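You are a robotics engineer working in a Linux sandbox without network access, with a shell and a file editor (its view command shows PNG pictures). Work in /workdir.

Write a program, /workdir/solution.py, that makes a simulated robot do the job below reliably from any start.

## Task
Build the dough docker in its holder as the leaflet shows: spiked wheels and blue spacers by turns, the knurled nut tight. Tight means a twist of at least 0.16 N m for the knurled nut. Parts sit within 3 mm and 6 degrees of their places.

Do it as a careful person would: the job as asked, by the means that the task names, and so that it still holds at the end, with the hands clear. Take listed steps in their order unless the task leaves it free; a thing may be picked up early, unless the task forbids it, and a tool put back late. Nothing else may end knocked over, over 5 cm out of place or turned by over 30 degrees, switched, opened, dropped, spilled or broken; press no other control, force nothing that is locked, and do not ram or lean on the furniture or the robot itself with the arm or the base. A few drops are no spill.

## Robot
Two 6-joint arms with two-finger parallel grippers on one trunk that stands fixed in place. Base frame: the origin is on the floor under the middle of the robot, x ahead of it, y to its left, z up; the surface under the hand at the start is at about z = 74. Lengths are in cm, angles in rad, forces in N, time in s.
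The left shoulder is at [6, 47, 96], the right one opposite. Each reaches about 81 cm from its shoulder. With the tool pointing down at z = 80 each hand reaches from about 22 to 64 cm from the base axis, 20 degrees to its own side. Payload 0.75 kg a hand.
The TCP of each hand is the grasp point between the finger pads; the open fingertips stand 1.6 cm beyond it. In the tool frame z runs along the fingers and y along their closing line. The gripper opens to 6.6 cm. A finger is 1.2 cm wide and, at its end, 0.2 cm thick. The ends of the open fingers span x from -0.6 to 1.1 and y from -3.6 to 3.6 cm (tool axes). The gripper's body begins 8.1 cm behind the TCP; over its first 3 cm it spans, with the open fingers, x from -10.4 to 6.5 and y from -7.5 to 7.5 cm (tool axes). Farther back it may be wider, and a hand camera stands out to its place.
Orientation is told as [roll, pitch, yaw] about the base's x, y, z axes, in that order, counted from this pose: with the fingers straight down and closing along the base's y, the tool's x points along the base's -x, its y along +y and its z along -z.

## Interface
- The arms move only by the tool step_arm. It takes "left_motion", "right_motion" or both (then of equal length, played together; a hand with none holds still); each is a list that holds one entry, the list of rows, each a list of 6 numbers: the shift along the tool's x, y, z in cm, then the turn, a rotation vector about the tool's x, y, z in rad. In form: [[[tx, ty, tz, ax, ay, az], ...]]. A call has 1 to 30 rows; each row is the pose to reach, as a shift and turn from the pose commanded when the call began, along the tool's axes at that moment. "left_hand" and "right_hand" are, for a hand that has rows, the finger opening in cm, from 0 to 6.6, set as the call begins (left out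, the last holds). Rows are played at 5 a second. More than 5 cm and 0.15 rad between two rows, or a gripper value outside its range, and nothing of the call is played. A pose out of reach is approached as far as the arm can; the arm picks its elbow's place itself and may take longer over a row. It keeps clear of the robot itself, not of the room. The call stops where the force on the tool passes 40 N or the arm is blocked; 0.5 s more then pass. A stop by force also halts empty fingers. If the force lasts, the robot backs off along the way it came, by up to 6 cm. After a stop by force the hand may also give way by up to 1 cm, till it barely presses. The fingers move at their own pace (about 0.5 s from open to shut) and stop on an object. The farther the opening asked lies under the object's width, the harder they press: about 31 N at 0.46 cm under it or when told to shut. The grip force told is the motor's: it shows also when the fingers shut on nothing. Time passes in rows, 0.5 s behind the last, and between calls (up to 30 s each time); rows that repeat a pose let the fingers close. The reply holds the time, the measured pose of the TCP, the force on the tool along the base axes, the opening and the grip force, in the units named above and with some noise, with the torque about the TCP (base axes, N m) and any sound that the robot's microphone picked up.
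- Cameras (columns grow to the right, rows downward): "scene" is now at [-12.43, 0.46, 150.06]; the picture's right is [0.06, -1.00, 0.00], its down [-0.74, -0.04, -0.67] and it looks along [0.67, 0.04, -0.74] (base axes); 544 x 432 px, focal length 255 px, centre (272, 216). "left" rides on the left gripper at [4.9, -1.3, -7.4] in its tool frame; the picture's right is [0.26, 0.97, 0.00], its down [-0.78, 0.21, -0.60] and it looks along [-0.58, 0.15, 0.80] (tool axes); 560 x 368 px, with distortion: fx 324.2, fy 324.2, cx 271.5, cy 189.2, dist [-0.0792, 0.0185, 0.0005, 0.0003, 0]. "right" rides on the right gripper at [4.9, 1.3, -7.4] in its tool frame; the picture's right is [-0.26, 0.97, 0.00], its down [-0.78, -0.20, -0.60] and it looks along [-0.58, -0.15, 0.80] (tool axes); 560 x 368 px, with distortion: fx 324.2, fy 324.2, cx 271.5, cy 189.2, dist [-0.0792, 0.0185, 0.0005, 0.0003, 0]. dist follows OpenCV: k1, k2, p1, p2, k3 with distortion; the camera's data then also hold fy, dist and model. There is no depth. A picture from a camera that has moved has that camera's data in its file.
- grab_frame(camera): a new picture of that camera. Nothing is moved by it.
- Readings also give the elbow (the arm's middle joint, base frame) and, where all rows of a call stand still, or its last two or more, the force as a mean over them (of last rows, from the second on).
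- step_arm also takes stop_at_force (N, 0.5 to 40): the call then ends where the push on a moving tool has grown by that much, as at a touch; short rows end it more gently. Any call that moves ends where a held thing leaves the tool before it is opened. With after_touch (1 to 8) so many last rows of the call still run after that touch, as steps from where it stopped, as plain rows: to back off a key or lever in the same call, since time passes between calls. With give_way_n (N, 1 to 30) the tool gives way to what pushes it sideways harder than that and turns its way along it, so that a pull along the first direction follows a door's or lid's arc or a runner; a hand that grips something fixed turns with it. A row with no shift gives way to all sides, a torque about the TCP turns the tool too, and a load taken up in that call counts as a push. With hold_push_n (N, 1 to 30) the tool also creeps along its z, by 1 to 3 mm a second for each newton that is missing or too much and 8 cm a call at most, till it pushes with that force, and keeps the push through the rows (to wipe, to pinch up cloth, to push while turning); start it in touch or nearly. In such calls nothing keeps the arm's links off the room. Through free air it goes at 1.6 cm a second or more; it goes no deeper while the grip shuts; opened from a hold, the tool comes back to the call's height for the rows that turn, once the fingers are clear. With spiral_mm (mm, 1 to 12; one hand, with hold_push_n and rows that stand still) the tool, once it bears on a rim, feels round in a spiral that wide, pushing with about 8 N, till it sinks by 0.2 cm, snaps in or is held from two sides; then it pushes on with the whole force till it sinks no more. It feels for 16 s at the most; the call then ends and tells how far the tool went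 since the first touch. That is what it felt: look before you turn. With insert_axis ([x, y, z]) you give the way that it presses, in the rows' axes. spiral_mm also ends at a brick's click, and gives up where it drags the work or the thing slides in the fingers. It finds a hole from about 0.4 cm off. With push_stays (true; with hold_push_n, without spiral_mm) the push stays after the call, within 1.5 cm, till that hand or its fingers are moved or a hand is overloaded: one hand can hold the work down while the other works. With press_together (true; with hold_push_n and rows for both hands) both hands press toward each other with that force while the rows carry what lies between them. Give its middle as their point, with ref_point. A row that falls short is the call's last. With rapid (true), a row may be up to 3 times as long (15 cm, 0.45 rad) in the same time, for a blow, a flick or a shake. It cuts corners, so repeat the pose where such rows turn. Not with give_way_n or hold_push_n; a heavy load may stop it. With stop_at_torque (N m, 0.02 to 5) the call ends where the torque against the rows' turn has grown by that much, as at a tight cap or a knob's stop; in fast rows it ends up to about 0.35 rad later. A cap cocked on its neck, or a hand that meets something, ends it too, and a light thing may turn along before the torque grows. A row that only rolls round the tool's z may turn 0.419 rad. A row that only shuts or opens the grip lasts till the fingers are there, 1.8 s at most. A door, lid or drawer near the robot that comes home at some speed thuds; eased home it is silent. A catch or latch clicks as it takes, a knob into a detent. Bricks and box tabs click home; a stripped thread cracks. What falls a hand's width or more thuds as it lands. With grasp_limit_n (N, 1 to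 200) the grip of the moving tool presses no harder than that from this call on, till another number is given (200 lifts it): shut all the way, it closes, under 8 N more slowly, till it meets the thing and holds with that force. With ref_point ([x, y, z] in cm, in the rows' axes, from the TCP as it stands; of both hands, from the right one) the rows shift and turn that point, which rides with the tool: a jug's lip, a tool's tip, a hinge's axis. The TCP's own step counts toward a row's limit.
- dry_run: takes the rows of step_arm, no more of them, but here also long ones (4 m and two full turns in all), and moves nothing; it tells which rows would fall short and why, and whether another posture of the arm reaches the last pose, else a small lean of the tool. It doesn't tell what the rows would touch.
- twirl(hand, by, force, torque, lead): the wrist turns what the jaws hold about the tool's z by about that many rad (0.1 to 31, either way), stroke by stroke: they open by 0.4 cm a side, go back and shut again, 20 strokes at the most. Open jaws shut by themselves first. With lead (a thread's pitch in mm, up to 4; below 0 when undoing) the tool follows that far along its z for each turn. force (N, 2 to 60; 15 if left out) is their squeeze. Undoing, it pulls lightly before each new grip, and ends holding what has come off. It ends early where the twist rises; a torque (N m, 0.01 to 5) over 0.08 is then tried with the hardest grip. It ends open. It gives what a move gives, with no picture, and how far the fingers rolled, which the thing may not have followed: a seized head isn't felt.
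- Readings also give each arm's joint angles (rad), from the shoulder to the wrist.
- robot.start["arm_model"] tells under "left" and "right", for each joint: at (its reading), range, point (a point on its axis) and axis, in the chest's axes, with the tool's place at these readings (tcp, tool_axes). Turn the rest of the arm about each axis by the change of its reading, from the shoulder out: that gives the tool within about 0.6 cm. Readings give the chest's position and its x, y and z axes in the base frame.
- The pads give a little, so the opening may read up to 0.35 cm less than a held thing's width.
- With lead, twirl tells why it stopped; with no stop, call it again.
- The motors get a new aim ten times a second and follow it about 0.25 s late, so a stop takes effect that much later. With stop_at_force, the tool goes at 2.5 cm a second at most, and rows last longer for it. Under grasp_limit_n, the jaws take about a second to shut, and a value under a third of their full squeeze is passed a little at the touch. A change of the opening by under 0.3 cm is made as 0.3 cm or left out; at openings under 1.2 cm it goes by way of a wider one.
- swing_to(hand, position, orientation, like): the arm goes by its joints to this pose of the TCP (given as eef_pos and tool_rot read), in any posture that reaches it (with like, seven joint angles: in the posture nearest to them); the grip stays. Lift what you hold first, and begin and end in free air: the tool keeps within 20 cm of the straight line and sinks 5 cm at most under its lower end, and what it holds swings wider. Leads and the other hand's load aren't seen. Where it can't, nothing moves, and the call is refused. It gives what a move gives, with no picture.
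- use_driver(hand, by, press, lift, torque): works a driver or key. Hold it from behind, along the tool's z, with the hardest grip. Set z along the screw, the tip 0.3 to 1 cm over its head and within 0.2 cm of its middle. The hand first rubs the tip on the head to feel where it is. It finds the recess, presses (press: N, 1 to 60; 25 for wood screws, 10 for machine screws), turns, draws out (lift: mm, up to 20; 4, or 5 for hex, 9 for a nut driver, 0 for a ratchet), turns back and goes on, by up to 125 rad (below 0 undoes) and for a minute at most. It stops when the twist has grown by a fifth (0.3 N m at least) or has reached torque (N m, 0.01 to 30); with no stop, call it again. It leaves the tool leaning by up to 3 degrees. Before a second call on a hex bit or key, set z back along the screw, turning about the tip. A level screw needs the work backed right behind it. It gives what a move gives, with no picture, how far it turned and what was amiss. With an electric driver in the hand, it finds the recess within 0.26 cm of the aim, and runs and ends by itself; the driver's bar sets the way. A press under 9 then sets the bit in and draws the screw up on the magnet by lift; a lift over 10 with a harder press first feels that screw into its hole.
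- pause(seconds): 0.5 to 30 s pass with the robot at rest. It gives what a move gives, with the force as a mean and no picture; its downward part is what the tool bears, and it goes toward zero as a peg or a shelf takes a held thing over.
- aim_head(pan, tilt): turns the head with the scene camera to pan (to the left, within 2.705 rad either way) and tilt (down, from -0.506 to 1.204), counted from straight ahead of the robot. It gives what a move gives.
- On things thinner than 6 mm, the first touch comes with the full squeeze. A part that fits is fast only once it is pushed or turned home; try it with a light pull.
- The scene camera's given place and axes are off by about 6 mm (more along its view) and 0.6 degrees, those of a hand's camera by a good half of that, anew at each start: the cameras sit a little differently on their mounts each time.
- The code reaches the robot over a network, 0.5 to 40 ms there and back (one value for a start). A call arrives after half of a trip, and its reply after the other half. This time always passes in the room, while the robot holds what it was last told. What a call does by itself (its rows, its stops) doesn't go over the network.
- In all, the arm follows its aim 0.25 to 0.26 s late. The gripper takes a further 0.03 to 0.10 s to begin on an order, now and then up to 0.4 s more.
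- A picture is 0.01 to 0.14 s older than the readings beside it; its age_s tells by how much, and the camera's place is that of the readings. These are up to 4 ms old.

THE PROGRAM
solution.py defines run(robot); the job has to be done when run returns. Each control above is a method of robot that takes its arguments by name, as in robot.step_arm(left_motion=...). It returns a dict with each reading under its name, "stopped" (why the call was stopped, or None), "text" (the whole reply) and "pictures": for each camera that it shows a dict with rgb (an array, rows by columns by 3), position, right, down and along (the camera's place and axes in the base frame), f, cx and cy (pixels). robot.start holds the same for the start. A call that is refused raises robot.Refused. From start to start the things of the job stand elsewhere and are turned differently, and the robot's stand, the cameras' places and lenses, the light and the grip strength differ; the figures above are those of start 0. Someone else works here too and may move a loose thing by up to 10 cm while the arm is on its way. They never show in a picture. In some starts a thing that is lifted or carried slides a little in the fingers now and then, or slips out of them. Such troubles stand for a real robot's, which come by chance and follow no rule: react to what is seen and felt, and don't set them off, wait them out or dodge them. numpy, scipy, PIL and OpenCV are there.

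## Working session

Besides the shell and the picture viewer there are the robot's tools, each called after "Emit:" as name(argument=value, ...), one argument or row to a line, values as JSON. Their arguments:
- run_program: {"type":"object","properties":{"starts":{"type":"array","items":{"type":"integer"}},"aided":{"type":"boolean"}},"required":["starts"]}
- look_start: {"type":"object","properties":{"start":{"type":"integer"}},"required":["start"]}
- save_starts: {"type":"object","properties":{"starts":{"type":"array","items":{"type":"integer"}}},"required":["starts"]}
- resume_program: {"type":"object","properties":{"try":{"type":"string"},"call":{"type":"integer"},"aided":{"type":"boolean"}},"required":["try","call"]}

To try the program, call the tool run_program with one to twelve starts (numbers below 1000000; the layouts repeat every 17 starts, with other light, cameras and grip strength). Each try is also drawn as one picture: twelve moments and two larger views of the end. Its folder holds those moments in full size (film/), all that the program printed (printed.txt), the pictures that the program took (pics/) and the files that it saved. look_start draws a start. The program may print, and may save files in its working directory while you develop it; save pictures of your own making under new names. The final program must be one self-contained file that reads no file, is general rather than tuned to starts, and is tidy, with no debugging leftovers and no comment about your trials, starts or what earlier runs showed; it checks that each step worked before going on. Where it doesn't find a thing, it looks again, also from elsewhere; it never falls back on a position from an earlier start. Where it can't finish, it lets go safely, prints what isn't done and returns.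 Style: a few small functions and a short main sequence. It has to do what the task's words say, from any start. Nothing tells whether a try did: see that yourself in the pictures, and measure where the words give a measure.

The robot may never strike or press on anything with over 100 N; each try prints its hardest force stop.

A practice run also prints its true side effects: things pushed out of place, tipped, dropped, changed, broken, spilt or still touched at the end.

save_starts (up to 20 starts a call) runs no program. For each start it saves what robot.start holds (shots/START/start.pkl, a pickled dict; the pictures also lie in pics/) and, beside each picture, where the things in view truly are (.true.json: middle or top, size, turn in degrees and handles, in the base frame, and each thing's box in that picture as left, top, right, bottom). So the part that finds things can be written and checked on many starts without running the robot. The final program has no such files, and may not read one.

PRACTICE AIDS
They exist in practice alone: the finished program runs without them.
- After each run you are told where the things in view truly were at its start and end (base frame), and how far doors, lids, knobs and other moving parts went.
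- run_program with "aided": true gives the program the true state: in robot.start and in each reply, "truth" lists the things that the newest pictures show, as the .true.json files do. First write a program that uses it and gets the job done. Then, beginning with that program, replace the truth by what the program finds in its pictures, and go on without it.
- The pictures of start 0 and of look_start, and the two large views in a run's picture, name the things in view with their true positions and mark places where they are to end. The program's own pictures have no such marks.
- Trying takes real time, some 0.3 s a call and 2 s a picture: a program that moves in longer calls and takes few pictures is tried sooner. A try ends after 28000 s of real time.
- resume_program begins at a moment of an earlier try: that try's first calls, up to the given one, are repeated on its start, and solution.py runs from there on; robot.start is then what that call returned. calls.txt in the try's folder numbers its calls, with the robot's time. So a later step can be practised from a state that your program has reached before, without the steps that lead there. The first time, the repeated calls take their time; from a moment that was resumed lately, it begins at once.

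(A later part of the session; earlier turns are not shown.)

```bash
cd /workdir; cat src/d_arm.py src/e_maps.py
```

```text
# ---------------------------------------------------------------- the arms

UPPER_ARM, FOREARM, HAND = np.array([5.955, 0, 30]), 30.0, 19.98
LOWEST = np.array([-3.0, -1.7, 0.3, -3.0, 0.15, -3.03])
HIGHEST = np.array([3.0, 1.215, 3.05, 3.0, 2.17, 3.03])
SPARE = np.array([0.1, 0.04, 0.33, 0.2, 0.15, 0.1])
OPEN = 6.6
# Balls (x, y, z, radius) that enclose the hand, and a finger whose pad lies at y = 0.
HAND_BALLS = np.array([(0, 5.5, -9.2, 2.4), (0, -5.5, -9.2, 2.4), (0, 0, -10, 3.2), (4.7, 1, -8.6, 2.2),
                       (4.7, -1, -8.6, 2.2), (-6, 0, -12.2, 3), (-10, 0, -12.2, 4.2), (0, 0, -15, 4), (0, 0, -20, 4)])
FINGER_BALLS = np.array([(0.3, 0.1, 1.2, 0.55), (0.25, 0.45, 0.2, 0.9), (0.1, 0.9, -1.6, 1.4),
                         (0, 1.5, -4.2, 2.3), (0, 2, -7, 2.3)])


class Arm:
    """An arm with soft, sticky joints whose readings are off by fixed errors.

    Joints are given as they are read; poses as they truly are.
    """

    def __init__(self, robot, side, errors):
        self.robot, self.side = robot, side
        self.sign = 1 if side == "left" else -1
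        self.shoulder = np.array([6, 47 * self.sign, 96.0])
        self.rest = tool((34, 42 * self.sign, TABLE + 27), np.pi - 0.5 * self.sign)
        self.errors = errors  # of the six joints, then of the camera's mount
        self.sag = np.zeros(6)
        self.held = None  # a thing, with its pose in the tool's axes
        self.read(robot.start)
        self.aim = self.forward(self.joints)
        self.mount = inverse(self.aim) @ camera_pose(robot.start["pictures"][side])
        self.mount[:3, 3] = 4.855, -1.29 * self.sign, -7.385

    def links(self, joints):
        """The poses of the elbow and of the TCP."""
        elbow = shift(*self.shoulder) @ turn(z=joints[0]) @ turn(y=joints[1]) @ shift(*UPPER_ARM) @ turn(y=joints[2])
        wrist = elbow @ shift(z=FOREARM) @ turn(z=joints[3]) @ turn(y=joints[4]) @ turn(z=joints[5])
        return elbow, wrist @ shift(z=HAND)

    def forward(self, joints):
        return self.links(joints)[1]

    def backward(self, pose):
        x, y, z = pose[:3, 3] - HAND * pose[:3, 2] - self.shoulder
        upper, kink = norm(UPPER_ARM), np.arctan2(UPPER_ARM[0], UPPER_ARM[2])
        bend = np.arccos(np.clip((x * x + y * y + z * z - upper ** 2 - FOREARM ** 2) / (2 * upper * FOREARM), -1, 1))
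        pitch = np.arctan2(np.hypot(x, y), z) - np.arctan2(FOREARM * np.sin(bend), upper + FOREARM * np.cos(bend))
        wrist = turn(y=-pitch - bend) @ turn(z=-np.arctan2(y, x)) @ pose
        return np.array([np.arctan2(y, x), pitch - kink, bend + kink, np.arctan2(wrist[1, 2], wrist[0, 2]),
                         np.arccos(np.clip(wrist[2, 2], -1, 1)), np.arctan2(wrist[2, 1], -wrist[2, 0])])

    def joints_for(self, pose):
        return self.backward(pose) - self.errors[:6]

    def reaches(self, pose, spare=1.0):
        joints = self.joints_for(pose)
        return (joints > LOWEST + spare * SPARE).all() and (joints < HIGHEST - spare * SPARE).all()

    def eased(self, pose, point):
        """The pose, leaned about a point toward the shoulder as far as the arm's reach asks."""
        axis = np.cross((0, 0, 1), self.shoulder - point)
        for lean in (0, 0.1, 0.2):
            leaned = shift(*point) @ turn(*lean * axis / norm(axis)) @ shift(*-point) @ pose
            if self.reaches(leaned):
                break
        return leaned

    @property
    def pose(self):
        return self.forward(self.joints + self.errors[:6])

    def camera(self, joints, errors):
        return self.forward(joints + errors[:6]) @ self.mount @ moved(errors[6:])

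    def balls(self, joints, opening=None, bare=False):
        """Balls that enclose the forearm, the hand and, unless bare, its load."""
        elbow, pose = self.links(joints + self.errors[:6])
        finger = FINGER_BALLS + (0, (self.opening if opening is None else opening) / 2, 0, 0)
        hand = np.r_[HAND_BALLS, finger, finger * (1, -1, 1, 1)]
        if self.held and not bare:
            kind = self.held.kind
            load = FRAME_BALLS if kind is FRAME else np.array([(0, 0, kind.height / 2, kind.radius)])
            hand = np.r_[hand, np.c_[apply(self.held.pose, load[:, :3]), load[:, 3]]]
        forearm = apply(elbow, [(0, 0, z) for z in (0, 8, 16, 24)])
        return np.r_[np.c_[apply(pose, hand[:, :3]), hand[:, 3]], np.c_[forearm, [4] * 4]]

    def path(self, stops):
        """Joint angles through some stops, as far apart as rows may be."""
        path = [stops[0]]
        for stop in stops[1:]:
            fine = [self.forward(joints) for joints in np.linspace(path[-1], stop, 7)]
            steps = np.array([step_between(*pair) for pair in zip(fine, fine[1:])])
            count = 6 * max(norm(steps[:, :3], axis=1).max() / 4.7, norm(steps[:, 3:], axis=1).max() / 0.14)
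            path += list(np.linspace(path[-1], stop, int(count) + 2)[1:])
        return path

    def steadied(self, joints):
        """Like the given joint angles, but such that a frame that hangs from the fingers stays upright."""
        if not (self.held and self.opening < 1.5 and self.held.kind is FRAME):
            return joints
        frame = self.forward(joints + self.errors[:6]) @ self.held.pose
        steady = self.joints_for(upright(frame[:3, 3], heading(frame)) @ inverse(self.held.pose))
        return np.clip(np.r_[steady[:5], joints[5]], LOWEST, HIGHEST)

    def read(self, reply):
        pose = shift(*reply[self.side + "_eef_pos"])
        pose[:3, :3] = Rotation.from_euler("xyz", reply[self.side + "_tool_rot"]).as_matrix()
        self.joints = self.backward(pose @ turn(y=np.pi))
        self.opening, self.squeeze = reply[self.side + "_opening"], reply[self.side + "_gripper_force"]
        self.push, self.twist = reply[self.side + "_contact_force"][2], pose[:3, 2] @ reply[self.side + "_torque"]
        self.stopped = reply.get("stopped") or ""

    def look(self):
        picture = self.robot.grab_frame(camera=self.side)["pictures"][self.side]
        return View(picture, self.camera(self.joints, self.errors))

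    def friction(self, joints):
        """How far the aim must lead each joint to move it."""
        reach = norm(self.forward(joints)[:2, 3] - self.shoulder[:2])
        return np.array([4, 2 + 0.15 * reach, 4.5, 1.5, 1.5, 4]) / 1000

    def play(self, aims, opening=None, **options):
        """Plays the aims as rows; tells whether all were played."""
        for first in range(0, len(aims), 30):
            rows = aims[first:first + 30]
            call = {self.side + "_motion": [[step_between(self.aim, pose).tolist() for pose in rows]]}
            if opening is not None:
                call[self.side + "_hand"] = float(opening)
            reply = self.robot.step_arm(**call, **options)
            self.read(reply)
            short = self.stopped or "out of reach" in reply["text"]
            if "measured one" in self.stopped:
                self.aim = self.forward(self.joints)
            else:
                self.aim = self.forward(self.joints - self.sag) if short or "hold_push_n" in options else rows[-1]
            if self.held and self.squeeze < 4:
                self.let_go(OPEN)
                raise Unfinished(f"something slipped out of the {self.side} hand")
            if short:
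                return False
        return True

    def grip(self, opening, **options):
        self.play([self.aim] * 4, opening, **options)

    def let_go(self, opening):
        self.held = None
        self.grip(opening)

    def roll(self, angle, pace=0.41, **options):
        """Turns the last joint alone to an angle."""
        by = angle - self.backward(self.aim)[5]
        steps = np.linspace(0, by, int(abs(by) / pace) + 2)
        return self.play([self.aim @ turn(z=step) for step in steps], **options)

    def follow(self, path, opening=None, free=True):
        """Moves through a list of joint angles, leading each joint by its friction.

        In free air, what is left of the lag is taken as the sag of the joints.
        """
        aims, before = [self.aim], self.joints
        for joints in np.clip(path, LOWEST, HIGHEST):
            way = np.sign(joints - before) * (abs(joints - before) > 0.0008)
            lead, before = way * self.friction(joints), joints
            aim = self.forward(joints - self.sag + lead)
            step = step_between(aims[-1], aim)
            aims += [aim] if norm(step[:3]) < 4.9 and norm(step[3:]) < 0.147 else line(aims[-1], aim, 4.5)
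        played = self.play(aims[1:] + aims[-1:], opening)
        if played and free:
            self.sag += (self.joints - joints) * abs(way)
        return played

    def slide(self, goal, opening=None, free=True, pitch=1.5):
        """Moves straight to a pose."""
        return self.follow([self.joints_for(pose) for pose in line(self.pose, goal, pitch)], opening, free)

    def miss(self, goal):
        step = step_between(self.pose, goal)
        return max(norm(step[:3]), 6 * norm(step[3:]))

    def settle(self, goal, within=0.1, tries=4):
        """Moves straight to a pose and corrects till the readings show that it is there."""
        for _ in range(tries):
            if self.miss(goal) < within:
                return True
            self.slide(goal)
        return self.miss(goal) < within

    def sink(self, goal):
        """Comes slowly down to a pose; tells how high over it the hand stays."""
        self.slide(goal, free=False, pitch=0.7)
        return self.pose[2, 3] - goal[2, 3]

    def land(self, goal, feel=1.2):
        """Comes down till the hand bears on something, at most by feel under a pose, and eases off there."""
        free = self.push
        for depth in np.arange(-0.3, feel + 0.1, 0.3):
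            before = self.pose[2, 3]
            lag = self.sink(lifted(goal, -depth))
            if self.push > free + 7 or (lag > 0.3 and before - self.pose[2, 3] < 0.12):
                break
        goal = lifted(goal, self.pose[2, 3] - goal[2, 3])
        if self.sink(lifted(goal, 0.05)) > 0.1:
            self.sink(goal)


# ---------------------------------------------------------------- the table from above

CELL, CORNER = 0.25, np.array([12.0, -62.0])
GRID = np.moveaxis(np.mgrid[:300, :496], 0, 2) * CELL + CORNER
AREA = (GRID[..., 0] > 18) & (GRID[..., 0] < 72) & (abs(GRID[..., 1]) < 52)  # where things are sought
ROBOT_STAND = [Solid(block(xs, (y, y + 10), (TABLE + 3, 83.5))) for xs in ((5, 15), (15, 17.5)) for y in range(-70, 70, 10)]


def cell(point):
    return tuple(np.clip(np.round((np.asarray(point)[..., :2] - CORNER) / CELL).astype(int),
                         0, np.array(GRID.shape[:2]) - 1).T)


def disc(radius):
    size = 2 * int(radius / CELL) + 1
    return cv2.getStructuringElement(cv2.MORPH_ELLIPSE, (size, size))


class Overhead:
    """A view laid out just over the table, as shares of the colours that things have.

    Where the holder's plate is known to be, its dark top counts as bare table.
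    """

    def __init__(self, view, plate=False):
        view.hide(ROBOT_STAND, np.eye(4))
        pixels = view.project(np.dstack([GRID, np.full(GRID.shape[:2], TABLE + 1)]))
        self.seen = sample(1 - view.hidden, pixels) > 0
        light, green, blue = cv2.split(sample(view.colour, pixels))
        smooth = cv2.blur(green, (9, 9)) - 0.3 * cv2.blur(abs(blue), (9, 9))
        self.colours = np.zeros((5, *light.shape), np.float32)
        self.table = self.light = np.zeros_like(self.seen)
        self.printed = cv2.morphologyEx(light, cv2.MORPH_GRADIENT, disc(2.5)) > 0.06
        if self.seen.sum() < 100:
            return
        table = self.seen & (smooth >= np.percentile(smooth[self.seen], 75))
        other = np.clip((np.median(green[table]) - green - 0.025) / 0.05, 0, 1)
        blue = blue - np.median(blue[table])
        around = cv2.medianBlur(np.clip(light * 40, 0, 255).astype(np.uint8), 41) / 40
        self.colours[BLUE] = np.clip((blue - 0.15) / 0.2, 0, 1)
        self.colours[WOOD] = np.clip((-blue - 0.3) / 0.2, 0, 1)
        grey = other * (1 - self.colours[BLUE]) * (1 - self.colours[WOOD])
        self.colours[DARK] = other * np.clip((np.percentile(light[table], 90) + 0.1 - light) / 0.2, 0, 1)
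        self.colours[CREAM] = cream = grey * np.clip((light - around) / 0.15, 0, 1)
        self.colours[STEEL] = np.where(plate, cream, grey * np.clip((light - around + 0.5) / 0.3, 0, 1))
        self.table = self.seen & (np.where(plate, cream, other) < 0.5) & (self.colours[BLUE] < 0.5)
        self.light = self.seen & ~self.table & (light > np.median(light[table]) - 0.1)

    def matches(self, kind, least):
        """The places where the kind's patches show, and not around them: (score, pose), best first."""
        reach = int(max(norm(patch[:, :2], axis=1).max() for patch in sum(kind.patches.values(), [])) / CELL) + 8
        coarse = 2 if reach > 30 else 1
        shrink = lambda image: cv2.blur(np.float32(image), (coarse, coarse))[::coarse, ::coarse]
        images = {colour: shrink(self.colours[colour] * self.seen) for colour in kind.patches}
        scores = np.zeros((len(kind.turns), *shrink(self.seen).shape), np.float32)
        for score, yaw in zip(scores, kind.turns):
            for colour, patches in kind.patches.items():
                shape = np.zeros((2 * reach + 1,) * 2, np.uint8)
                for patch in patches:
                    corners = apply(turn(z=yaw), patch)[:, 1::-1] / CELL + reach
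                    cv2.fillConvexPoly(shape, cv2.convexHull(np.int32(corners * 16)), 1, shift=4)
                around = cv2.dilate(shape, disc(1.3)) - cv2.dilate(shape, disc(0.3))
                kernel = shrink(shape) / shrink(shape).sum() - shrink(around) / shrink(around).sum()
                score += cv2.filter2D(images[colour], -1, kernel, borderType=cv2.BORDER_CONSTANT) / len(images)
        best = scores.max(0)
        peaks = np.argwhere((best > least) & (best == cv2.dilate(best, disc(max(kind.radius, 1.5)))))
        found = [(best[i, j], on_table(*GRID[i * coarse, j * coarse], kind.turns[scores[:, i, j].argmax()]))
                 for i, j in peaks]
        return sorted(found, key=lambda match: -match[0])

    def share(self, pose, inner, outer):
        """How much of a band round a place is seen to be bare table."""
        distance = norm(GRID - pose[:2, 3], axis=2)
        return self.table[(distance >= inner) & (distance < outer)].mean()
```

```bash
cd /workdir; cat src/f_bench.py src/g_survey.py
```

```text
# ---------------------------------------------------------------- the bench and what lies on it

# A way to do something: the poses that an arm goes through, and the width of what it grips.
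Option = namedtuple("Option", "cost arm poses width", defaults=(None,))
YAWS = np.radians(range(0, 360, 15))
ROBOT_BASE = Obstacle(shift(-33, 0, 0), (50, 70), 0.6, 84.0)
ON_TABLE = np.array([1, 1, 0.05, 0.005, 0.005, 0.2])


def footprint(thing):
    """What a thing that lies or stands on the table keeps a hand away from."""
    if thing.kind is HOLDER:
        return [Obstacle(thing.pose, (12.5, 5), 0, TABLE + 0.7),
                Obstacle(thing.pose @ SOCKET, (0, 0), RING_RADIUS, TABLE + RING_TOP),
                Obstacle(thing.pose @ shift(7.2), (1.25, 2.2), 0, TABLE + 10.9)]
    if thing.kind.radius:
        return [Obstacle(thing.pose, (0, 0), thing.kind.radius, thing.pose[2, 3] + thing.kind.height)]
    boxes = [(solid.corners.min(0), solid.corners.max(0)) for solid in thing.kind.solids]
    return [Obstacle(thing.pose @ shift(*(low + high) / 2), (high - low)[:2] / 2, 0, TABLE + high[2])
            for low, high in boxes]


def gap(obstacle, points):
    """How far points lie beside an obstacle."""
    flat = (points[..., :2] - obstacle.pose[:2, 3]) @ obstacle.pose[:2, :2]
    beyond = abs(flat) - obstacle.half
    return norm(np.maximum(beyond, 0), axis=-1) + np.minimum(beyond.max(-1), 0) - obstacle.radius


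def apart(thing, other):
    return norm((thing.pose - other.pose)[:2, 3])


def overlaps(thing, others, margin):
    """Whether a thing's outline comes within a margin of any of the others."""
    corners = apply(thing.pose, np.vstack([solid.corners for solid in thing.kind.solids]))
    return any(gap(obstacle, corners).min() < margin for other in others for obstacle in footprint(other))


def likeness(joints, postures, falloff):
    """A cost for being near any of some postures."""
    return sum(3 * np.exp(-falloff * norm(joints - posture)) for posture in postures)


def wide(width):
    """The opening with which to come at a thing."""
    return min(OPEN, width + 1.8)


class Bench:
    """Both arms, what is known of the table, and how to get about over it."""

    def __init__(self, robot):
        self.robot = robot
        self.state = np.zeros(30)  # the errors of both arms, the holder's x, y and yaw, and the head's errors in these
        self.doubt = np.diag(np.r_[([0.02] * 3 + [0.05] * 3 + [0.3] * 3 + [0.004] * 3) * 2, [1.2, 1.2, 0.015] * 2] ** 2)
        self.left, self.right = Arm(robot, "left", self.state[:12]), Arm(robot, "right", self.state[12:24])
        self.arms = [self.left, self.right]
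        self.holder = None
        self.things = []
        self.built = []
        self.bare = np.zeros(GRID.shape[:2], bool)
        self.seen = np.zeros(GRID.shape[:2], bool)
        self.room = 50 - GRID[..., 0]  # how far each place is from the leaflet
        self.shunned = []  # postures in which the present step went wrong
        self.asides = [0.0, 0.0]  # how far beside its place the axle's top has been seen
        self.chance = np.random.default_rng(0)

    @property
    def seat(self):
        return self.holder.pose @ SEAT

    @property
    def stack_top(self):
        """The height of the stack's top, from the axle's tip."""
        return COLLAR + sum(kind.height for kind in self.built)

    def free_arms(self, point):
        """The arms that hold nothing, the nearest to a point first."""
        return sorted((arm for arm in self.arms if not arm.held), key=lambda arm: norm(arm.shoulder - point))

    def loose(self):
        """How many things of each name should be lying on the table."""
        return (Counter(kind.name for kind in ORDER[len(self.built):])
                - Counter(arm.held.kind.name for arm in self.arms if arm.held))

    def missing(self):
        return self.loose() - Counter(thing.kind.name for thing in self.things)

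    def lying(self, kind):
        return [thing for thing in self.things if thing.kind.name == kind.name]

    def frame_is_out(self):
        """Whether the frame is known to lie on the table or to be in a hand."""
        return bool(self.lying(FRAME)) or any(arm.held and arm.held.kind is FRAME for arm in self.arms)

    def way_upright(self, top, within=0.3):
        """The shift across the holder from the axle's top to where that is mostly seen, with the frame upright.

        This sighting counts toward that place if it lies within some distance of it.
        """
        across = self.seat[:3, 1]
        aside = across @ (top - self.seat[:3, 3])
        if abs(aside - np.median(self.asides[-13:])) < within:
            self.asides.append(aside)
        return across * (np.median(self.asides[-13:]) - aside)

    def inside(self, points):
        """How far points lie within the table top, as far as it has been seen."""
        top = np.zeros(self.bare.shape, np.uint8)
        cv2.fillConvexPoly(top, cv2.convexHull(cv2.findNonZero(cv2.erode(np.uint8(self.bare), disc(1)))), 1)
        return cv2.distanceTransform(top, cv2.DIST_L2, 5)[cell(points)] * CELL

    def from_leaflet(self, points):
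        """How far points lie in front of the leaflet, which leans back, or beside it."""
        return self.room[cell(points)] + 0.25 * (points[:, 2] - TABLE)

    def other(self, arm):
        return self.right if arm is self.left else self.left

    def obstacles(self, but=()):
        """All that stands in a hand's way but the given things; the holder's fork and the handle in it always do."""
        obstacles = [ROBOT_BASE] + [part for thing in self.things if thing not in but for part in footprint(thing)]
        if self.holder:
            plate, socket, fork = footprint(self.holder)
            stack = [socket]
            if not self.frame_is_out():
                stack = [socket._replace(radius=WHEEL.radius, top=self.seat[2, 3] + self.stack_top + WHEEL.height),
                         socket._replace(radius=1.4, top=self.seat[2, 3])]
                obstacles.append(Obstacle(self.holder.pose @ shift(4), (7, 0), 1.3, TABLE + 11.4))
            obstacles += [fork] + [plate, *stack] * (self.holder not in but)
        return obstacles

    def clearance(self, balls, obstacles, others):
        """The least gap between some balls and the obstacles, the leaflet or the other arm's balls."""
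        centres, radii = balls[:, :3], balls[:, 3]
        beside = np.array([gap(obstacle, centres) for obstacle in obstacles] + [self.from_leaflet(centres)])
        above = centres[:, 2] - np.array([obstacle.top for obstacle in obstacles] + [TABLE + 27])[:, None]
        gaps = np.hypot(np.maximum(beside, 0), np.maximum(above, 0)) + np.minimum(np.maximum(beside, above), 0)
        between = norm(centres[:, None] - others[:, :3], axis=2) - others[:, 3]
        return (np.minimum(gaps.min(0), between.min(1)) - radii).min()

    def choose(self, options, but=()):
        """The cheapest option whose poses are all in reach and clear once an empty other hand is parked, or None."""
        obstacles, ranked = self.obstacles(but), []
        for option in options:
            arm = option.arm
            if all(arm.reaches(pose) for pose in option.poses):
                path = [arm.joints_for(pose) for pose in option.poses]
                strain = np.maximum(0, 3 - np.minimum(path - LOWEST, HIGHEST - np.array(path)) / SPARE).max(0).sum()
                effort = 0.3 * abs(path[0] - arm.joints).max() + 0.3 * strain + likeness(path[0], self.shunned, 2)
                ranked.append((option.cost + effort, option, path))
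        best, least = None, np.inf
        for cost, option, path in sorted(ranked, key=lambda entry: entry[0]):
            if cost < least:
                balls = np.vstack([option.arm.balls(joints, option.width and wide(option.width)) for joints in path])
                other = self.other(option.arm)
                others = other.balls(other.joints if other.held else other.joints_for(other.rest), bare=other.held in but)
                room = self.clearance(balls, obstacles, others)
                cost += 2 * max(0, 1.2 - room)
                if room > 0 and cost < least:
                    best, least = option._replace(cost=cost), cost
        return best

    def route(self, arm, goal):
        """Joint angles that lead to a pose without touching anything, by a detour if need be."""
        obstacles = self.obstacles() + [Obstacle(np.eye(4), (200, 200), 0, TABLE)]
        start, end, rest = arm.joints, arm.joints_for(goal), arm.joints_for(arm.rest)
        others = self.other(arm).balls(self.other(arm).joints)
        at_ends = min(self.clearance(arm.balls(joints), obstacles, others) for joints in (start, end))
        lifts = [np.array([0, -lift, 0, 0, 0, 0]) for lift in (0.12, 0.25, 0.4, 0.6)]
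        back = arm.joints_for(arm.pose @ shift(z=-8))
        asides = self.chance.normal(0, 0.3, (40, 6))
        detours = ([[]] + [stops for lift in lifts for stops in ([(start + end) / 2 + lift], [start + lift, end + lift])]
                   + [[back, end + lift] for lift in lifts] + [[start + lift, rest, end + lift] for lift in lifts]
                   + [[(start + end) / 2 + aside] for aside in asides])
        tried = []
        for stops in detours:
            path = arm.path(np.clip([start, *stops, end], LOWEST, HIGHEST))
            path = arm.path([start, *map(arm.steadied, path[1:-1]), path[-1]])
            checked = path[1:] + [(one + two) / 2 for one, two in zip(path, path[1:])]
            tried.append((self.clearance(np.vstack([arm.balls(joints) for joints in checked]), obstacles, others), path[1:]))
            if tried[-1][0] >= min(2.5, at_ends - 0.3):
                break
        room, path = max(tried, key=lambda entry: entry[0])
        if room < min(0.7, at_ends - 0.5):
            raise Unfinished(f"no free way for the {arm.side} arm")
        return path

    def travel(self, arm, goal, opening=None):
        """Takes a hand through free air to a pose, first parking the other if it is empty."""
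        if goal is not arm.rest and not self.other(arm).held:
            self.park(self.other(arm))
        for _ in range(3):
            if arm.follow(self.route(arm, goal), opening):
                return
        raise Unfinished(f"the {arm.side} arm was stopped on its way")

    def park(self, arm):
        if arm.miss(arm.rest) > 5:
            self.travel(arm, arm.rest)

    def look(self, arm):
        """A picture by a hand's camera, with the fingers marked as hiding what is behind them."""
        view = arm.look()
        view.hide(finger_solids(arm.opening), arm.pose)
        return view

    def work(self):
        """The solids of the holder and of what stands in it."""
        stack = [Solid(lathed((2.8, COLLAR), (2.8, 0)))] * (len(self.built) > 1)
        return HOLDER.solids + placed(SEAT, FRAME.solids + stack) * bool(self.built)

    def find_holder(self, view, spread):
        """The holder's pose by its plate; what stands on the plate tells which way round it is."""
        solids, fits = self.work(), []
        starts = [pose @ turn(z=yaw) @ shift(along) for _, pose in Overhead(view).matches(HOLDER, 0.3)[:2]
                  for yaw in (0, np.pi) for along in (0, -1.2, 1.2)]
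        for start in starts + ([self.holder.pose] if self.holder else []):
            fit = view.fit(solids, start, spread, (14, 10, 7, 5, 3, 2))
            rest = view.fit([Solid(PLATE)] + solids[1:], fit.pose, [0.03] * 3 + [0.001] * 3, (2,))
            fits.append((fit.support + rest.support, fit))
        return max(fits, key=lambda entry: entry[0])[1] if fits else best_of([])

    def is_credible(self, view, overhead, thing, score):
        """Whether a patch of colour can be taken for a missing thing, and not for print on the holder or leaflet."""
        kind, point = thing.kind, thing.pose[:3, 3]
        sight = np.linspace(point, view.pose[:3, 3], 30)
        if not (self.missing()[kind.name] and AREA[cell(point)] and self.from_leaflet(sight).min() > 1):
            return False
        bare = overhead.share(thing.pose, kind.radius + 0.8, kind.radius + 1.4)
        if kind.name in ("wheel", "nut") and gap(Obstacle(self.holder.pose @ shift(y=-3.6), (2.5, 0.5), 0.5, TABLE), point) < 0:
            return False
        return bare > 0.9 if kind is NUT else kind is SPACER or (score > 0.55 and (bare > 0.5 or kind is not WHEEL))

    def enter(self, view, overhead, thing, score, found):
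        """Enters a thing whose outline is seen, or a missing one by its colour alone; tells whether it did."""
        kind, point = thing.kind, thing.pose[:3, 3]
        if gap(footprint(self.holder)[0], point) < 0:
            ray = view.pose[:3, 3] - point
            thing.pose = shift(*ray * PLATE[:, 2].max() / ray[2]) @ thing.pose
        fit = view.fit(kind.solids, thing.pose, ON_TABLE, (5, 3, 2))
        same = [old for old in self.lying(kind) if old not in found and (not kind.radius or apart(old, thing) < 3)]
        if fit.support > kind.least + 0.05 * (not kind.radius):
            thing.pose = fit.pose
        elif same or not self.is_credible(view, overhead, thing, score):
            return False
        self.things = [old for old in self.things if old not in same] + [thing]
        return True

    def note(self, view):
        """Enters the loose things that a view shows, and drops those that have left their place."""
        view.hide(self.work()[1:], self.holder.pose)
        overhead, found = Overhead(view, gap(footprint(self.holder)[0], GRID) < 0.4), []
        self.things = [old for old in self.things if overhead.share(old.pose, 0, (old.kind.radius or 4) + 1) < 0.97]
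        for group in [LYING_FRAMES] * ("frame" in self.loose()) + [[WHEEL], [SPACER], [NUT]]:
            matches = [(score, Thing(kind, pose)) for kind in group
                       for score, pose in overhead.matches(kind, 0.3)[:9 if kind.radius else 1]]
            for score, thing in sorted(matches, key=lambda match: -match[0]):
                point = thing.pose[:3, 3]
                taken = any(not thing.kind.radius or gap(part, point) < 0.7 for other in found for part in footprint(other))
                if self.room[cell(point)] > 1 and not taken and self.enter(view, overhead, thing, score, found):
                    found.append(thing)
        self.things = [thing for thing in self.things
                       if thing in self.lying(thing.kind)[::-1][:self.loose()[thing.kind.name]]]
        self.bare[overhead.seen] = overhead.table[overhead.seen]
        self.seen |= cv2.erode(np.uint8(overhead.seen), disc(2)) > 0

    def viewpoints(self, arm, point, distance, slant=0.0):
        """Poses from which the camera sees a point in front of the fingers, best at some slant."""
        sight = arm.mount[:3, 3] + distance * np.array([-np.sin(0.43), 0, np.cos(0.43)])
        poses = [(abs(abs(lean - 0.43) - slant), tool(point, yaw, lean) @ shift(*-sight))
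                 for yaw in YAWS for lean in (-0.45, -0.2, 0.1, 0.4, 0.7, 0.95)]
        return [Option(cost, arm, [pose]) for cost, pose in poses if (pose @ arm.mount)[0, 3] > 23]

    def look_at(self, point, distance, slant=0.0):
        """Looks at a point with the free hand that is best placed for it, if any is."""
        option = self.choose([one for arm in self.free_arms(point) for one in self.viewpoints(arm, point, distance, slant)])
        if option:
            self.travel(option.arm, option.poses[0], OPEN)
        return option and self.look(option.arm)

    def learn(self, predict, seen, noise):
        """Kalman update of the state by a pose seen in a camera's axes; refuses a wild one."""
        state = self.state.copy()
        for _ in range(3):
            expected = predict(state)
            slopes = np.array([step_between(expected, predict(state + 1e-5 * unit)) for unit in np.eye(30)]).T / 1e-5
            miss = step_between(expected, seen) + slopes @ (state - self.state)
            weight = inverse(slopes @ self.doubt @ slopes.T + noise)
            gain = self.doubt @ slopes.T @ weight
            state = self.state + gain @ miss
        if miss @ weight @ miss > 40:
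            return False
        self.state[:] = state
        self.doubt -= gain @ slopes @ self.doubt
        return True

    def errors_in(self, state, arm):
        return state[:12] if arm is self.left else state[12:24]

    def learn_mount(self, arm):
        """Finds how the camera sits on its mount, from the outline of the fingers."""
        view = arm.look()
        fits = [view.fit(finger_solids(arm.opening), arm.pose @ shift(*offset), [0.4] * 3 + [0.008] * 3, (24, 16, 10, 6, 3, 2))
                for offset in block(*[(-0.3, 0, 0.3)] * 3)]
        fit = best_of(fits)
        return fit.support > 0.85 and self.learn(
            lambda state: inverse(arm.mount @ moved(self.errors_in(state, arm)[6:])), inverse(view.pose) @ fit.pose,
            fit.covariance + np.diag([0.01] * 3 + [0.004] * 3) ** 2)

    def learn_from_holder(self, arm, view):
        """Learns the arm's errors and the holder's place from a view of the holder."""
        def predict(state):
            return inverse(arm.camera(arm.joints, self.errors_in(state, arm))) @ on_table(*state[24:27])

        fit = self.find_holder(view, [1.5] * 3 + [0.06] * 3)
        fit = fit.support > 0.6 and view.fit(self.work(), fit.pose, [3] * 3 + [0.1] * 3, (4, 3, 2))
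        if not fit or fit.support < 0.68 or np.trace(fit.covariance[:3, :3]) > 0.1:
            return False
        noise = fit.covariance + np.diag([0.12, 0.12, 0.25, 0.015, 0.015, 0.005]) ** 2
        if not self.learn(predict, inverse(view.pose) @ fit.pose, noise):
            return False
        view.pose = arm.camera(arm.joints, arm.errors)
        self.holder = Thing(HOLDER, on_table(*self.state[24:27]))
        return True

    def learn_from_head(self, view, seen):
        """Takes the holder's place anew from where the head sees it, less the head's errors."""
        self.state[24:27] = np.r_[seen[:2, 3], heading(seen)] - self.state[27:]
        self.doubt[24:27] = -self.doubt[27:]
        self.doubt[:, 24:27] = -self.doubt[:, 27:]
        self.doubt[24:27, 24:27] += np.diag([0.2, 0.2, 0.01]) ** 2
        self.holder = Thing(HOLDER, on_table(*self.state[24:27]))
        view.pose = self.holder.pose @ inverse(on_table(*seen[:2, 3], heading(seen))) @ view.pose


# ---------------------------------------------------------------- getting to know the bench

def learn_mounts(bench):
    """Looks at each hand's fingers against the table, from its rest or from further in."""
    for arm in bench.arms:
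        for inward in (0, 8, 16):
            bench.travel(arm, shift(y=-inward * arm.sign) @ arm.rest, OPEN)
            if bench.learn_mount(arm):
                break


def head_view(bench):
    for arm in bench.arms:
        bench.park(arm)
    picture = bench.robot.grab_frame(camera="scene")["pictures"]["scene"]
    return View(picture, camera_pose(picture))


def find_leaflet(bench, view):
    """Keeps the hands from the wide, light, printed patches in the far half of the table."""
    overhead = Overhead(view)
    light = np.uint8(overhead.light & (GRID[..., 0] > 45) & (abs(GRID[..., 1]) < 45))
    light = cv2.morphologyEx(light, cv2.MORPH_OPEN, disc(0.5))
    outlines = cv2.findContours(light, cv2.RETR_EXTERNAL, cv2.CHAIN_APPROX_SIMPLE)[0]
    free = np.ones_like(light)
    for outline in outlines:
        patch = cv2.fillPoly(np.zeros_like(light), [outline], 1) > 0
        if patch.sum() * CELL ** 2 > 85 and overhead.printed[patch].mean() > 0.75:
            cv2.fillConvexPoly(free, cv2.convexHull(outline), 0)
    outside, inside = (cv2.distanceTransform(side, cv2.DIST_L2, 5) * CELL for side in (free, 1 - free))
    bench.room = np.minimum(outside, 50) - inside


def locate_holder(bench):
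    """Finds the holder with the head's camera, turning the head if need be; gives that view."""
    for pan, tilt in ((0, 0.9), (0.15, 1.0), (-0.15, 0.8), (0, 0.7)):
        view = head_view(bench)
        fit = bench.find_holder(view, [2, 2, 0.3, 0.01, 0.01, 0.1])
        if fit.support > 0.5:
            bench.learn_from_head(view, fit.pose)
            return view
        bench.robot.aim_head(pan=pan, tilt=tilt)
    raise Unfinished("the holder is not to be seen")


def calibrate(bench, arm, count):
    """Learns an arm's errors and the holder's place from some views of the holder, in unlike postures."""
    used, failed = [], 0
    while len(used) - failed < count:
        option = bench.choose([one._replace(cost=one.cost + likeness(arm.joints_for(one.poses[0]), used, 1))
                               for one in bench.viewpoints(arm, bench.holder.pose[:3, 3], 33)])
        if option is None or failed == 5:
            raise Unfinished(f"the {arm.side} camera does not find the holder")
        bench.travel(arm, option.poses[0], OPEN)
        used.append(arm.joints)
        view = bench.look(arm)
        if bench.learn_from_holder(arm, view):
            bench.note(view)
        elif (failed := failed + 1) % 2 == 0:
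            locate_holder(bench)


def search(bench):
    """Looks over the table, where it is least seen, till all the loose things are known; tells whether they are."""
    area = AREA & (bench.room > 1)
    for distance in (30, 26):
        while bench.missing():
            unseen = cv2.blur(np.float32(area & ~bench.seen), (61, 61)) * (area & ~bench.seen)
            unseen /= 1 + (GRID[..., 1] / 30) ** 2
            if unseen.max() < 0.02:
                break
            spot = GRID.reshape(-1, 2)[unseen.argmax()]
            view = bench.look_at(np.r_[spot, TABLE], distance)
            if view:
                bench.note(view)
            bench.seen |= norm(GRID - spot, axis=2) < 6
        bench.seen[:] = False
    return not bench.missing()


def survey(bench):
    learn_mounts(bench)
    view = locate_holder(bench)
    find_leaflet(bench, view)
    bench.note(view)
    for arm in bench.arms:
        calibrate(bench, arm, 3)
    search(bench)
```

```bash
cd /workdir; cat src/h_pick.py src/i_holder.py src/j_tip.py
```

```text
# ---------------------------------------------------------------- picking up and putting down

PAD_X, HOVER = 0.3, shift(z=-4.5)
LEANS = (0, 0.2, 0.45, 0.65, -0.3)
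FAR_LEANS = (0, 0.3, -0.3, 0.6, -0.6, -0.75, -0.9)


def table_grip(point, yaw, lean, pad_x=PAD_X):
    """The tool pose whose pads lie over a point of the table, with the fingertips just clear of it."""
    height = 0.12 + 0.5 * abs(np.sin(lean)) + 0.55 * np.cos(lean)
    return tool(point + (0, 0, height), yaw, lean) @ shift(-pad_x, 0, -1.1)


def righting(kind, held):
    """The lean that has a part in the hand most nearly upright, and by how much that falls short."""
    x, _, z = held[:3, 2] * (1 if kind.name == "nut" else -np.sign(held[2, 2]))
    lean = np.clip(np.arctan2(x, -z), min(FAR_LEANS), max(LEANS))
    return lean, np.arccos(min(1, x * np.sin(lean) - z * np.cos(lean)))


def part_grips(thing, ways):
    """The grips on a round part for some (cost, arm, lean), best those that can set it upright.

    On a wheel each finger lies between two spikes.
    """
    yaws = heading(thing.pose) + (YAWS[1::2] if thing.kind is WHEEL else YAWS)
    grips = [(cost, arm, table_grip(thing.pose[:3, 3], yaw, lean)) for cost, arm, lean in ways for yaw in yaws]
    return [Option(cost + 20 * righting(thing.kind, inverse(grip) @ thing.pose @ thing.kind.lying)[1], arm,
                   [grip @ HOVER, grip], 2 * thing.kind.radius) for cost, arm, grip in grips]


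def withdraw(arm, width):
    """Lets go and backs out along the fingers."""
    arm.let_go(wide(width))
    arm.slide(arm.pose @ HOVER)


def shut_on(arm, width, **options):
    """Squeezes a thing of some width; unless the fingers meet it, the hand backs out again."""
    arm.grip(width - 0.75, **options)
    if arm.squeeze < 7 or arm.opening > width + 0.2:
        withdraw(arm, width)
        raise Unfinished("the fingers did not get hold")


def take(arm, grip, width, feel=1.2):
    for short in (2.8, 1.6):
        arm.slide(grip @ shift(z=-short), wide(width))
    arm.land(grip, feel)
    shut_on(arm, width)


def refit(view, thing):
    """Fits a thing as it was known to lie, else in every other way and leaning; tells whether that succeeded."""
    kinds = RESTS[thing.kind.name]
    alike = [(kind, thing.pose, 0.005) for kind in kinds if kind.height == thing.kind.height]
    others = [(kind, thing.pose @ turn(z=yaw), 0.1) for kind in kinds if kind.radius for yaw in kind.turns]
    for guesses in (alike, others):
        fits = [(view.seek(kind.solids, pose, [0.6, 0.6, 0.2, tilt, tilt, 0.1], 1.0, (8, 5, 3, 2)), kind)
                for kind, pose, tilt in guesses]
        if good := [(fit.support / kind.least, kind, fit.pose) for fit, kind in fits if fit.support > kind.least]:
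            _, thing.kind, thing.pose = max(good, key=lambda entry: entry[0])
            return True
    return False


def measure(bench, arm, thing):
    """Looks at a thing from close by and gives it as it lies now."""
    view = bench.look(arm)
    bench.note(view)
    found = min(bench.lying(thing.kind), key=lambda other: apart(other, thing), default=None)
    if found and apart(found, thing) < 3:
        if refit(view, found):
            return found
        bench.things.remove(found)
    raise Unfinished(f"the {thing.kind.name} is not where it was")


def approach(bench, things, grips):
    """Brings a hand to the first pose of the best of all grips(thing), and looks at that thing from there.

    Gives the thing and the option for it as it lies now, or twice None if no option can be taken.
    """
    for _ in range(4):
        options = [(thing, option) for thing in things if (option := bench.choose(grips(thing), but=[thing]))]
        if not options:
            return None, None
        thing, option = min(options, key=lambda entry: entry[1].cost)
        arm, kind = option.arm, thing.kind
        bench.travel(arm, option.poses[0], OPEN if option.width else 0)
        things = [thing := measure(bench, arm, thing)]
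        option = bench.choose([one for one in grips(thing) if one.arm is arm and arm.miss(one.poses[0]) < 2.5], things)
        if option and thing.kind is kind:
            return thing, option
    raise Unfinished(f"found no good grip on the {kind.name}")


def pick(bench, things, grips):
    """Takes up one of some things by the best of all grips(thing); gives the arm that holds it, or None."""
    thing, option = approach(bench, things, grips)
    if option is None:
        return None
    arm, (_, grip) = option.arm, option.poses
    take(arm, grip, option.width)
    bench.things.remove(thing)
    pose = inverse(arm.pose) @ lifted(thing.pose, arm.pose[2, 3] - grip[2, 3])
    arm.held = Thing(UPRIGHT[thing.kind.name], pose @ thing.kind.lying)
    arm.slide(lifted(arm.pose, 5))
    return arm


def put_down(bench, arm, toward, avoid=()):
    """Lays what a hand holds on a free spot of the table, well in reach of the arm toward."""
    kind, held = arm.held.kind, arm.held.pose
    spots = GRID[::12, ::12].reshape(-1, 2)
    obstacles = bench.obstacles() + [footprint(thing)[0] for thing in avoid]
    room = np.min([gap(obstacle, spots) for obstacle in obstacles] + [bench.room[cell(spots)] - 4], axis=0)
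    free = np.minimum(room, bench.inside(spots)) > (kind.radius or 8) + 3
    costs = 0.3 * np.maximum(norm(spots - toward.shoulder[:2], axis=1) - 52, 0) + 0.05 * norm(spots - arm.pose[:2, 3], axis=1)
    costs += 0.5 * np.maximum(29 - spots[:, 0], 0)
    rests = ([table_grip(np.zeros(3), 0, righting(kind, held)[0])] if kind.radius else
             [lying @ inverse(held) for lying in [frame.lying for frame in LYING_FRAMES] + [shift(-8, 0, -FOOT)]])
    poses = [(cost, on_table(*spot, yaw) @ rest)
             for cost, spot in zip(costs[free], spots[free]) for yaw in YAWS[::2] for rest in rests]
    option = bench.choose([Option(cost, arm, [lifted(pose, 5), lifted(pose, 2)]) for cost, pose in poses if pose[2, 2] < -0.6])
    if option is None:
        raise Unfinished(f"no free spot for the {kind.name}")
    bench.travel(arm, option.poses[0])
    arm.land(lifted(option.poses[0], -4.9))
    place = arm.pose @ held
    withdraw(arm, arm.opening)
    if kind is FRAME:
        kind = max(LYING_FRAMES, key=lambda frame: (place @ inverse(frame.lying))[2, 2])
    elif kind is NUT and abs(place[2, 2]) < 0.4:
        kind = NUT_ON_RIM
    place = place @ inverse(kind.lying)
    bench.things.append(Thing(kind, on_table(*place[:2, 3], heading(place))))


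def drags(bench, thing):
    """Ways to set shut fingers on a round part and draw it along, best to where it has most room."""
    point, options = thing.pose[:3, 3], []
    obstacles = [obstacle for obstacle in bench.obstacles([thing]) if obstacle.top > point[2] + 0.3]
    for way in ring(6, 0, 12):
        track = np.linspace(point, point + way, 5)
        room = np.min([gap(obstacle, track) for obstacle in obstacles] + [bench.room[cell(track)], bench.inside(track)], axis=0)
        if room.min() > min(room[0], thing.kind.radius) - 0.2:
            options += [Option(abs(lean) - min(room[-1], 10), arm, [grip @ HOVER, grip, shift(*way) @ grip], 0)
                        for lean in FAR_LEANS for yaw in YAWS for arm in bench.free_arms(point)
                        for grip in [table_grip(point + (0, 0, thing.kind.height), yaw, lean)]]
    return options


def drag_out(bench, things):
    """Draws one of some round parts out of a spot where no hand can grip it."""
    thing, option = approach(bench, things, lambda thing: drags(bench, thing))
    if option is None:
        raise Unfinished("no part is to be had that is needed now")
    arm, (_, start, end) = option.arm, option.poses
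    arm.slide(start @ shift(z=-1.6))
    arm.land(start, 0.6)
    arm.sink(lifted(end, arm.pose[2, 3] - end[2, 3] - 0.35))
    arm.slide(end @ HOVER)
    view = bench.look_at(thing.pose[:3, 3], 26)
    bench.things.remove(thing)
    if view:
        bench.note(view)
    search(bench)


def move_part(bench, things, toward=None, avoid=()):
    """Brings one of some round parts to a better spot, with whichever hand can."""
    ways = [(abs(abs(lean) - 0.25), arm, lean) for arm in bench.arms if not arm.held for lean in FAR_LEANS]
    if arm := pick(bench, things, lambda thing: part_grips(thing, ways)):
        put_down(bench, arm, toward or arm, avoid)
    else:
        drag_out(bench, things)


# ---------------------------------------------------------------- bringing the holder in reach

# The tool's poses, in the frame's axes, for holding the axle's top with the closing line along the handle.
# They lean such that the hand's camera sees the frame's foot.
TOP_GRIPS = [tool((0, 0, -2.3), yaw, 0.2) @ shift(-PAD_X, 0, -0.3) for yaw in (np.pi / 2, -np.pi / 2)]


def straight_down(arm, point, roll=0.0):
    """The tool pose that points down at a point with the last joint at roll."""
    way = point - arm.shoulder
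    pose = tool(point, np.arctan2(way[1], way[0]) + np.pi)
    return pose @ turn(z=roll - arm.joints_for(pose)[5])


def top_grips(bench, arm, seat, spare=1.0):
    """The grips by which an arm can set the frame on a seat, with the back of the hand clear of the leaflet."""
    return [grip for grip in TOP_GRIPS if bench.room[cell(apply(seat @ grip, HAND_BALLS[6, :3]))] > -2
            and arm.reaches(seat @ grip, spare) and arm.reaches(lifted(seat @ grip, 5), spare)]


def suits(bench, taker, holder, spare):
    """Whether, with the holder there, one arm can set the frame in and either arm can turn the nut."""
    seat = holder @ SEAT
    return top_grips(bench, taker, seat, spare) and any(
        arm.reaches(straight_down(arm, seat[:3, 3] + (0, 0, 1.8)), spare) for arm in bench.arms)


def trail(holder, way, length):
    """The holder on its way when it is pulled by its ring: it swings round as a trailer of some length does."""
    count, poses = int(norm(way) / 2) + 1, [holder @ SOCKET]
    for _ in range(count):
        front = poses[-1][:3, 3] + way / count
        tail = apply(poses[-1], (length, 0, 0)) - front
        poses.append(upright(front, np.arctan2(tail[1], tail[0])))
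    return [Thing(HOLDER, pose @ inverse(SOCKET)) for pose in poses[1:]]


def plan_pull(bench, taker):
    """The least troublesome pull that makes the holder suit: its way, its sweep, and the things in that."""
    plans, socket = [], (bench.holder.pose @ SOCKET)[:3, 3]
    for way in block(range(-30, 11, 2), range(-24, 25, 2), [0]):
        trails = [trail(bench.holder.pose, way, length) for length in (16, 40)]
        if all(suits(bench, taker, holders[-1].pose, 1.8) for holders in trails):
            sweep = sum(trails, [])
            corners = np.vstack([apply(holder.pose, PLATE) for holder in sweep])
            margin = min(bench.room[cell(corners)].min(), bench.inside(corners).min(), gap(ROBOT_BASE, corners).min() - 2.4)
            blockers = [thing for thing in bench.things if overlaps(thing, sweep, 0.7)]
            shoulders = np.array([arm.shoulder[:2] for arm in bench.arms if norm(socket + way - arm.shoulder) < 69])
            relays = sum(norm(shoulders - thing.pose[:2, 3], axis=1).min() > 66 for thing in bench.things if thing.kind.radius)
            cost = norm(way) + 5 * relays + sum(6 if thing.kind.radius else 40 for thing in blockers) + 20 * max(0, 2 - margin)
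            plans.append((cost, way, sweep, blockers))
    if not plans:
        raise Unfinished("the holder cannot be brought in reach")
    return min(plans, key=lambda plan: plan[0])[1:]


def holder_grips(bench, way):
    """Ways to pull the holder by its ring, best along the closing line, or else lengthwise by its fork."""
    holder = bench.holder.pose
    socket, fork = apply(holder @ SOCKET, (0, 0, 1.3)), apply(holder, (7.2, 0, 5))
    grips = [(2 * abs(np.cos(yaw - np.arctan2(way[1], way[0]))), socket, yaw, 2 * RING_RADIUS, way) for yaw in YAWS]
    grips += [(20 + width, fork, heading(holder) + k * np.pi / 2, width, 6 * holder[:3, 0])
              for k, width in enumerate((4.4, 2.45) * 2)]
    return [Option(cost + abs(lean), arm, [grip @ shift(z=-9), grip, shift(*way) @ grip], width)
            for cost, point, yaw, width, way in grips for lean in FAR_LEANS
            for grip in [table_grip(point, yaw, lean)] for arm in bench.free_arms(point)]


def pull(bench, way):
    """Pulls the holder some way, taking some weight off it, and finds it again."""
    option = bench.choose(holder_grips(bench, way), but=[bench.holder])
    if option is None:
        raise Unfinished("no way to grip the holder")
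    arm, (hover, grip, end) = option.arm, option.poses
    way, point = (end - grip)[:3, 3], grip[:3, 3]
    bench.travel(arm, hover, OPEN)
    fit = bench.look(arm).seek(HOLDER.solids, bench.holder.pose, [0.6, 0.6, 0.4, 0.01, 0.01, 0.03], 1.0)
    if fit.support < 0.55:
        raise Unfinished("the holder is not where it was")
    grip = shift(*apply(fit.pose @ inverse(bench.holder.pose), point) - point) @ grip
    take(arm, grip, option.width)
    start, gone, lead = lifted(arm.pose, 2), 0 * way, 2 * way / norm(way)
    for _ in range(3):
        poses = line(shift(*gone) @ start, shift(*way + lead) @ start, 0.7)
        free = arm.follow([arm.joints_for(pose) for pose in poses], free=False)
        gone = (arm.pose - start)[:3, 3] * (1, 1, 0)
        if not free or norm(way - gone) < 1:
            break
        lead += (way - gone) / max(1, norm(way - gone) / 2)
    if arm.squeeze > 5:
        arm.slide(shift(*gone) @ lifted(start, -2), free=False)
    withdraw(arm, option.width)
    bench.holder = trail(bench.holder.pose, gone, 20)[-1]
    locate_holder(bench)
    calibrate(bench, arm, 1)


def bring_holder(bench, taker):
    """Pulls the holder to where the arms can do their work, first clearing its way."""
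    for _ in range(12):
        if suits(bench, taker, bench.holder.pose, 1.25):
            return
        way, sweep, blockers = plan_pull(bench, taker)
        if any(thing.kind.radius for thing in blockers):
            move_part(bench, [thing for thing in blockers if thing.kind.radius], avoid=sweep)
        else:
            pull(bench, way / np.ceil(norm(way) / 10))
    raise Unfinished("the holder did not come in reach")


# ---------------------------------------------------------------- finding the axle's tip

def beside(arm, pose, tip):
    """Two poses, turned as a given one, in which the camera sees the tip on either side of the fingers."""
    seen = apply(inverse(pose), tip)
    return [arm.eased(pose @ shift(*seen - (x, y * arm.sign, 5.6)), tip) for x, y in ((1.5, 4.7), (0.5, -4.6))]


def tip_rays(view, guess, reach):
    """Where a view shows an even grey disc with edges along the thread's outline: (score, way from the camera)."""
    colour = view.colour * np.float32((1, 4, 1))
    slope = (cv2.Sobel(colour, -1, 1, 0) + 1j * cv2.Sobel(colour, -1, 0, 1)) / 8
    power = (abs(slope) ** 2).sum(2)
    grain = (slope ** 2).sum(2) / (power + 0.012 ** 2)
    layers = np.float32(np.dstack([grain.real, grain.imag, power / (power + 0.012 ** 2), view.colour[..., 2]]))
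    steps = np.linspace(-reach, reach, 171)
    points = guess + block(steps, steps, [0])
    pixels = view.project(points)

    def around(pattern):
        return sample(layers, pixels[:, None] + view.project(pattern) - view.project(guess))

    face = around(guess + np.r_[ring(0.17, 0, 12), ring(0.08, 0, 6)]).mean(1)
    score = -0.45 * face[:, 2] - np.maximum(abs(face[:, 3]) - 0.2, 0)
    for corners in (lathed((0.39, -1.3), (0.39, -0.1), (0.29, 0)), ring(0.29, 0)):
        outline, _, normals = view.outline(guess + corners)
        upper = outline[:, 2] > guess[2] - 1.29
        found = around(outline[upper])
        score += ((found[..., 0] - 1j * found[..., 1]) * (normals[upper] @ (1, 1j)) ** 2).real.mean(1) / 2
    score = np.float32(score * (sample(view.hidden, pixels[None])[0] == 0)).reshape(171, 171)
    peaks = np.flatnonzero((score > 0.15) & (score == cv2.dilate(score, np.ones((15, 15)))))
    return [(score.flat[peak], points[peak] - view.pose[:3, 3]) for peak in peaks]


def find_tip(views, guess, reach):
    """The point near a guess where the rays of two views best meet on the axle's end, and their score."""
    cameras, best = np.array([view.pose[:3, 3] for view in views]), (guess, 0.0)
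    for pair in product(*[tip_rays(view, guess, reach) for view in views]):
        scores, rays = map(np.array, zip(*pair))
        lengths = np.linalg.lstsq(rays.T * (1, -1), cameras[1] - cameras[0], rcond=None)[0]
        ends = cameras + lengths[:, None] * rays
        score = scores.mean() - 0.4 * norm(ends[0] - ends[1]) ** 2 - 0.5 * ((ends[:, 2].mean() - guess[2]) / reach) ** 2
        if score > best[1]:
            best = ends.mean(0), score
    return best


def sight_tip(bench, arm, poses, guess, reach=2.0):
    """Looks at the tip from two poses beside it; gives its place and the last view."""
    bench.travel(arm, poses[0])
    views = [bench.look(arm)]
    arm.slide(poses[1], pitch=3)
    views.append(bench.look(arm))
    tip, score = find_tip(views, guess, reach)
    if score < 0.25:
        raise Unfinished("the axle's tip is not where it should be")
    return tip, views[1]
```

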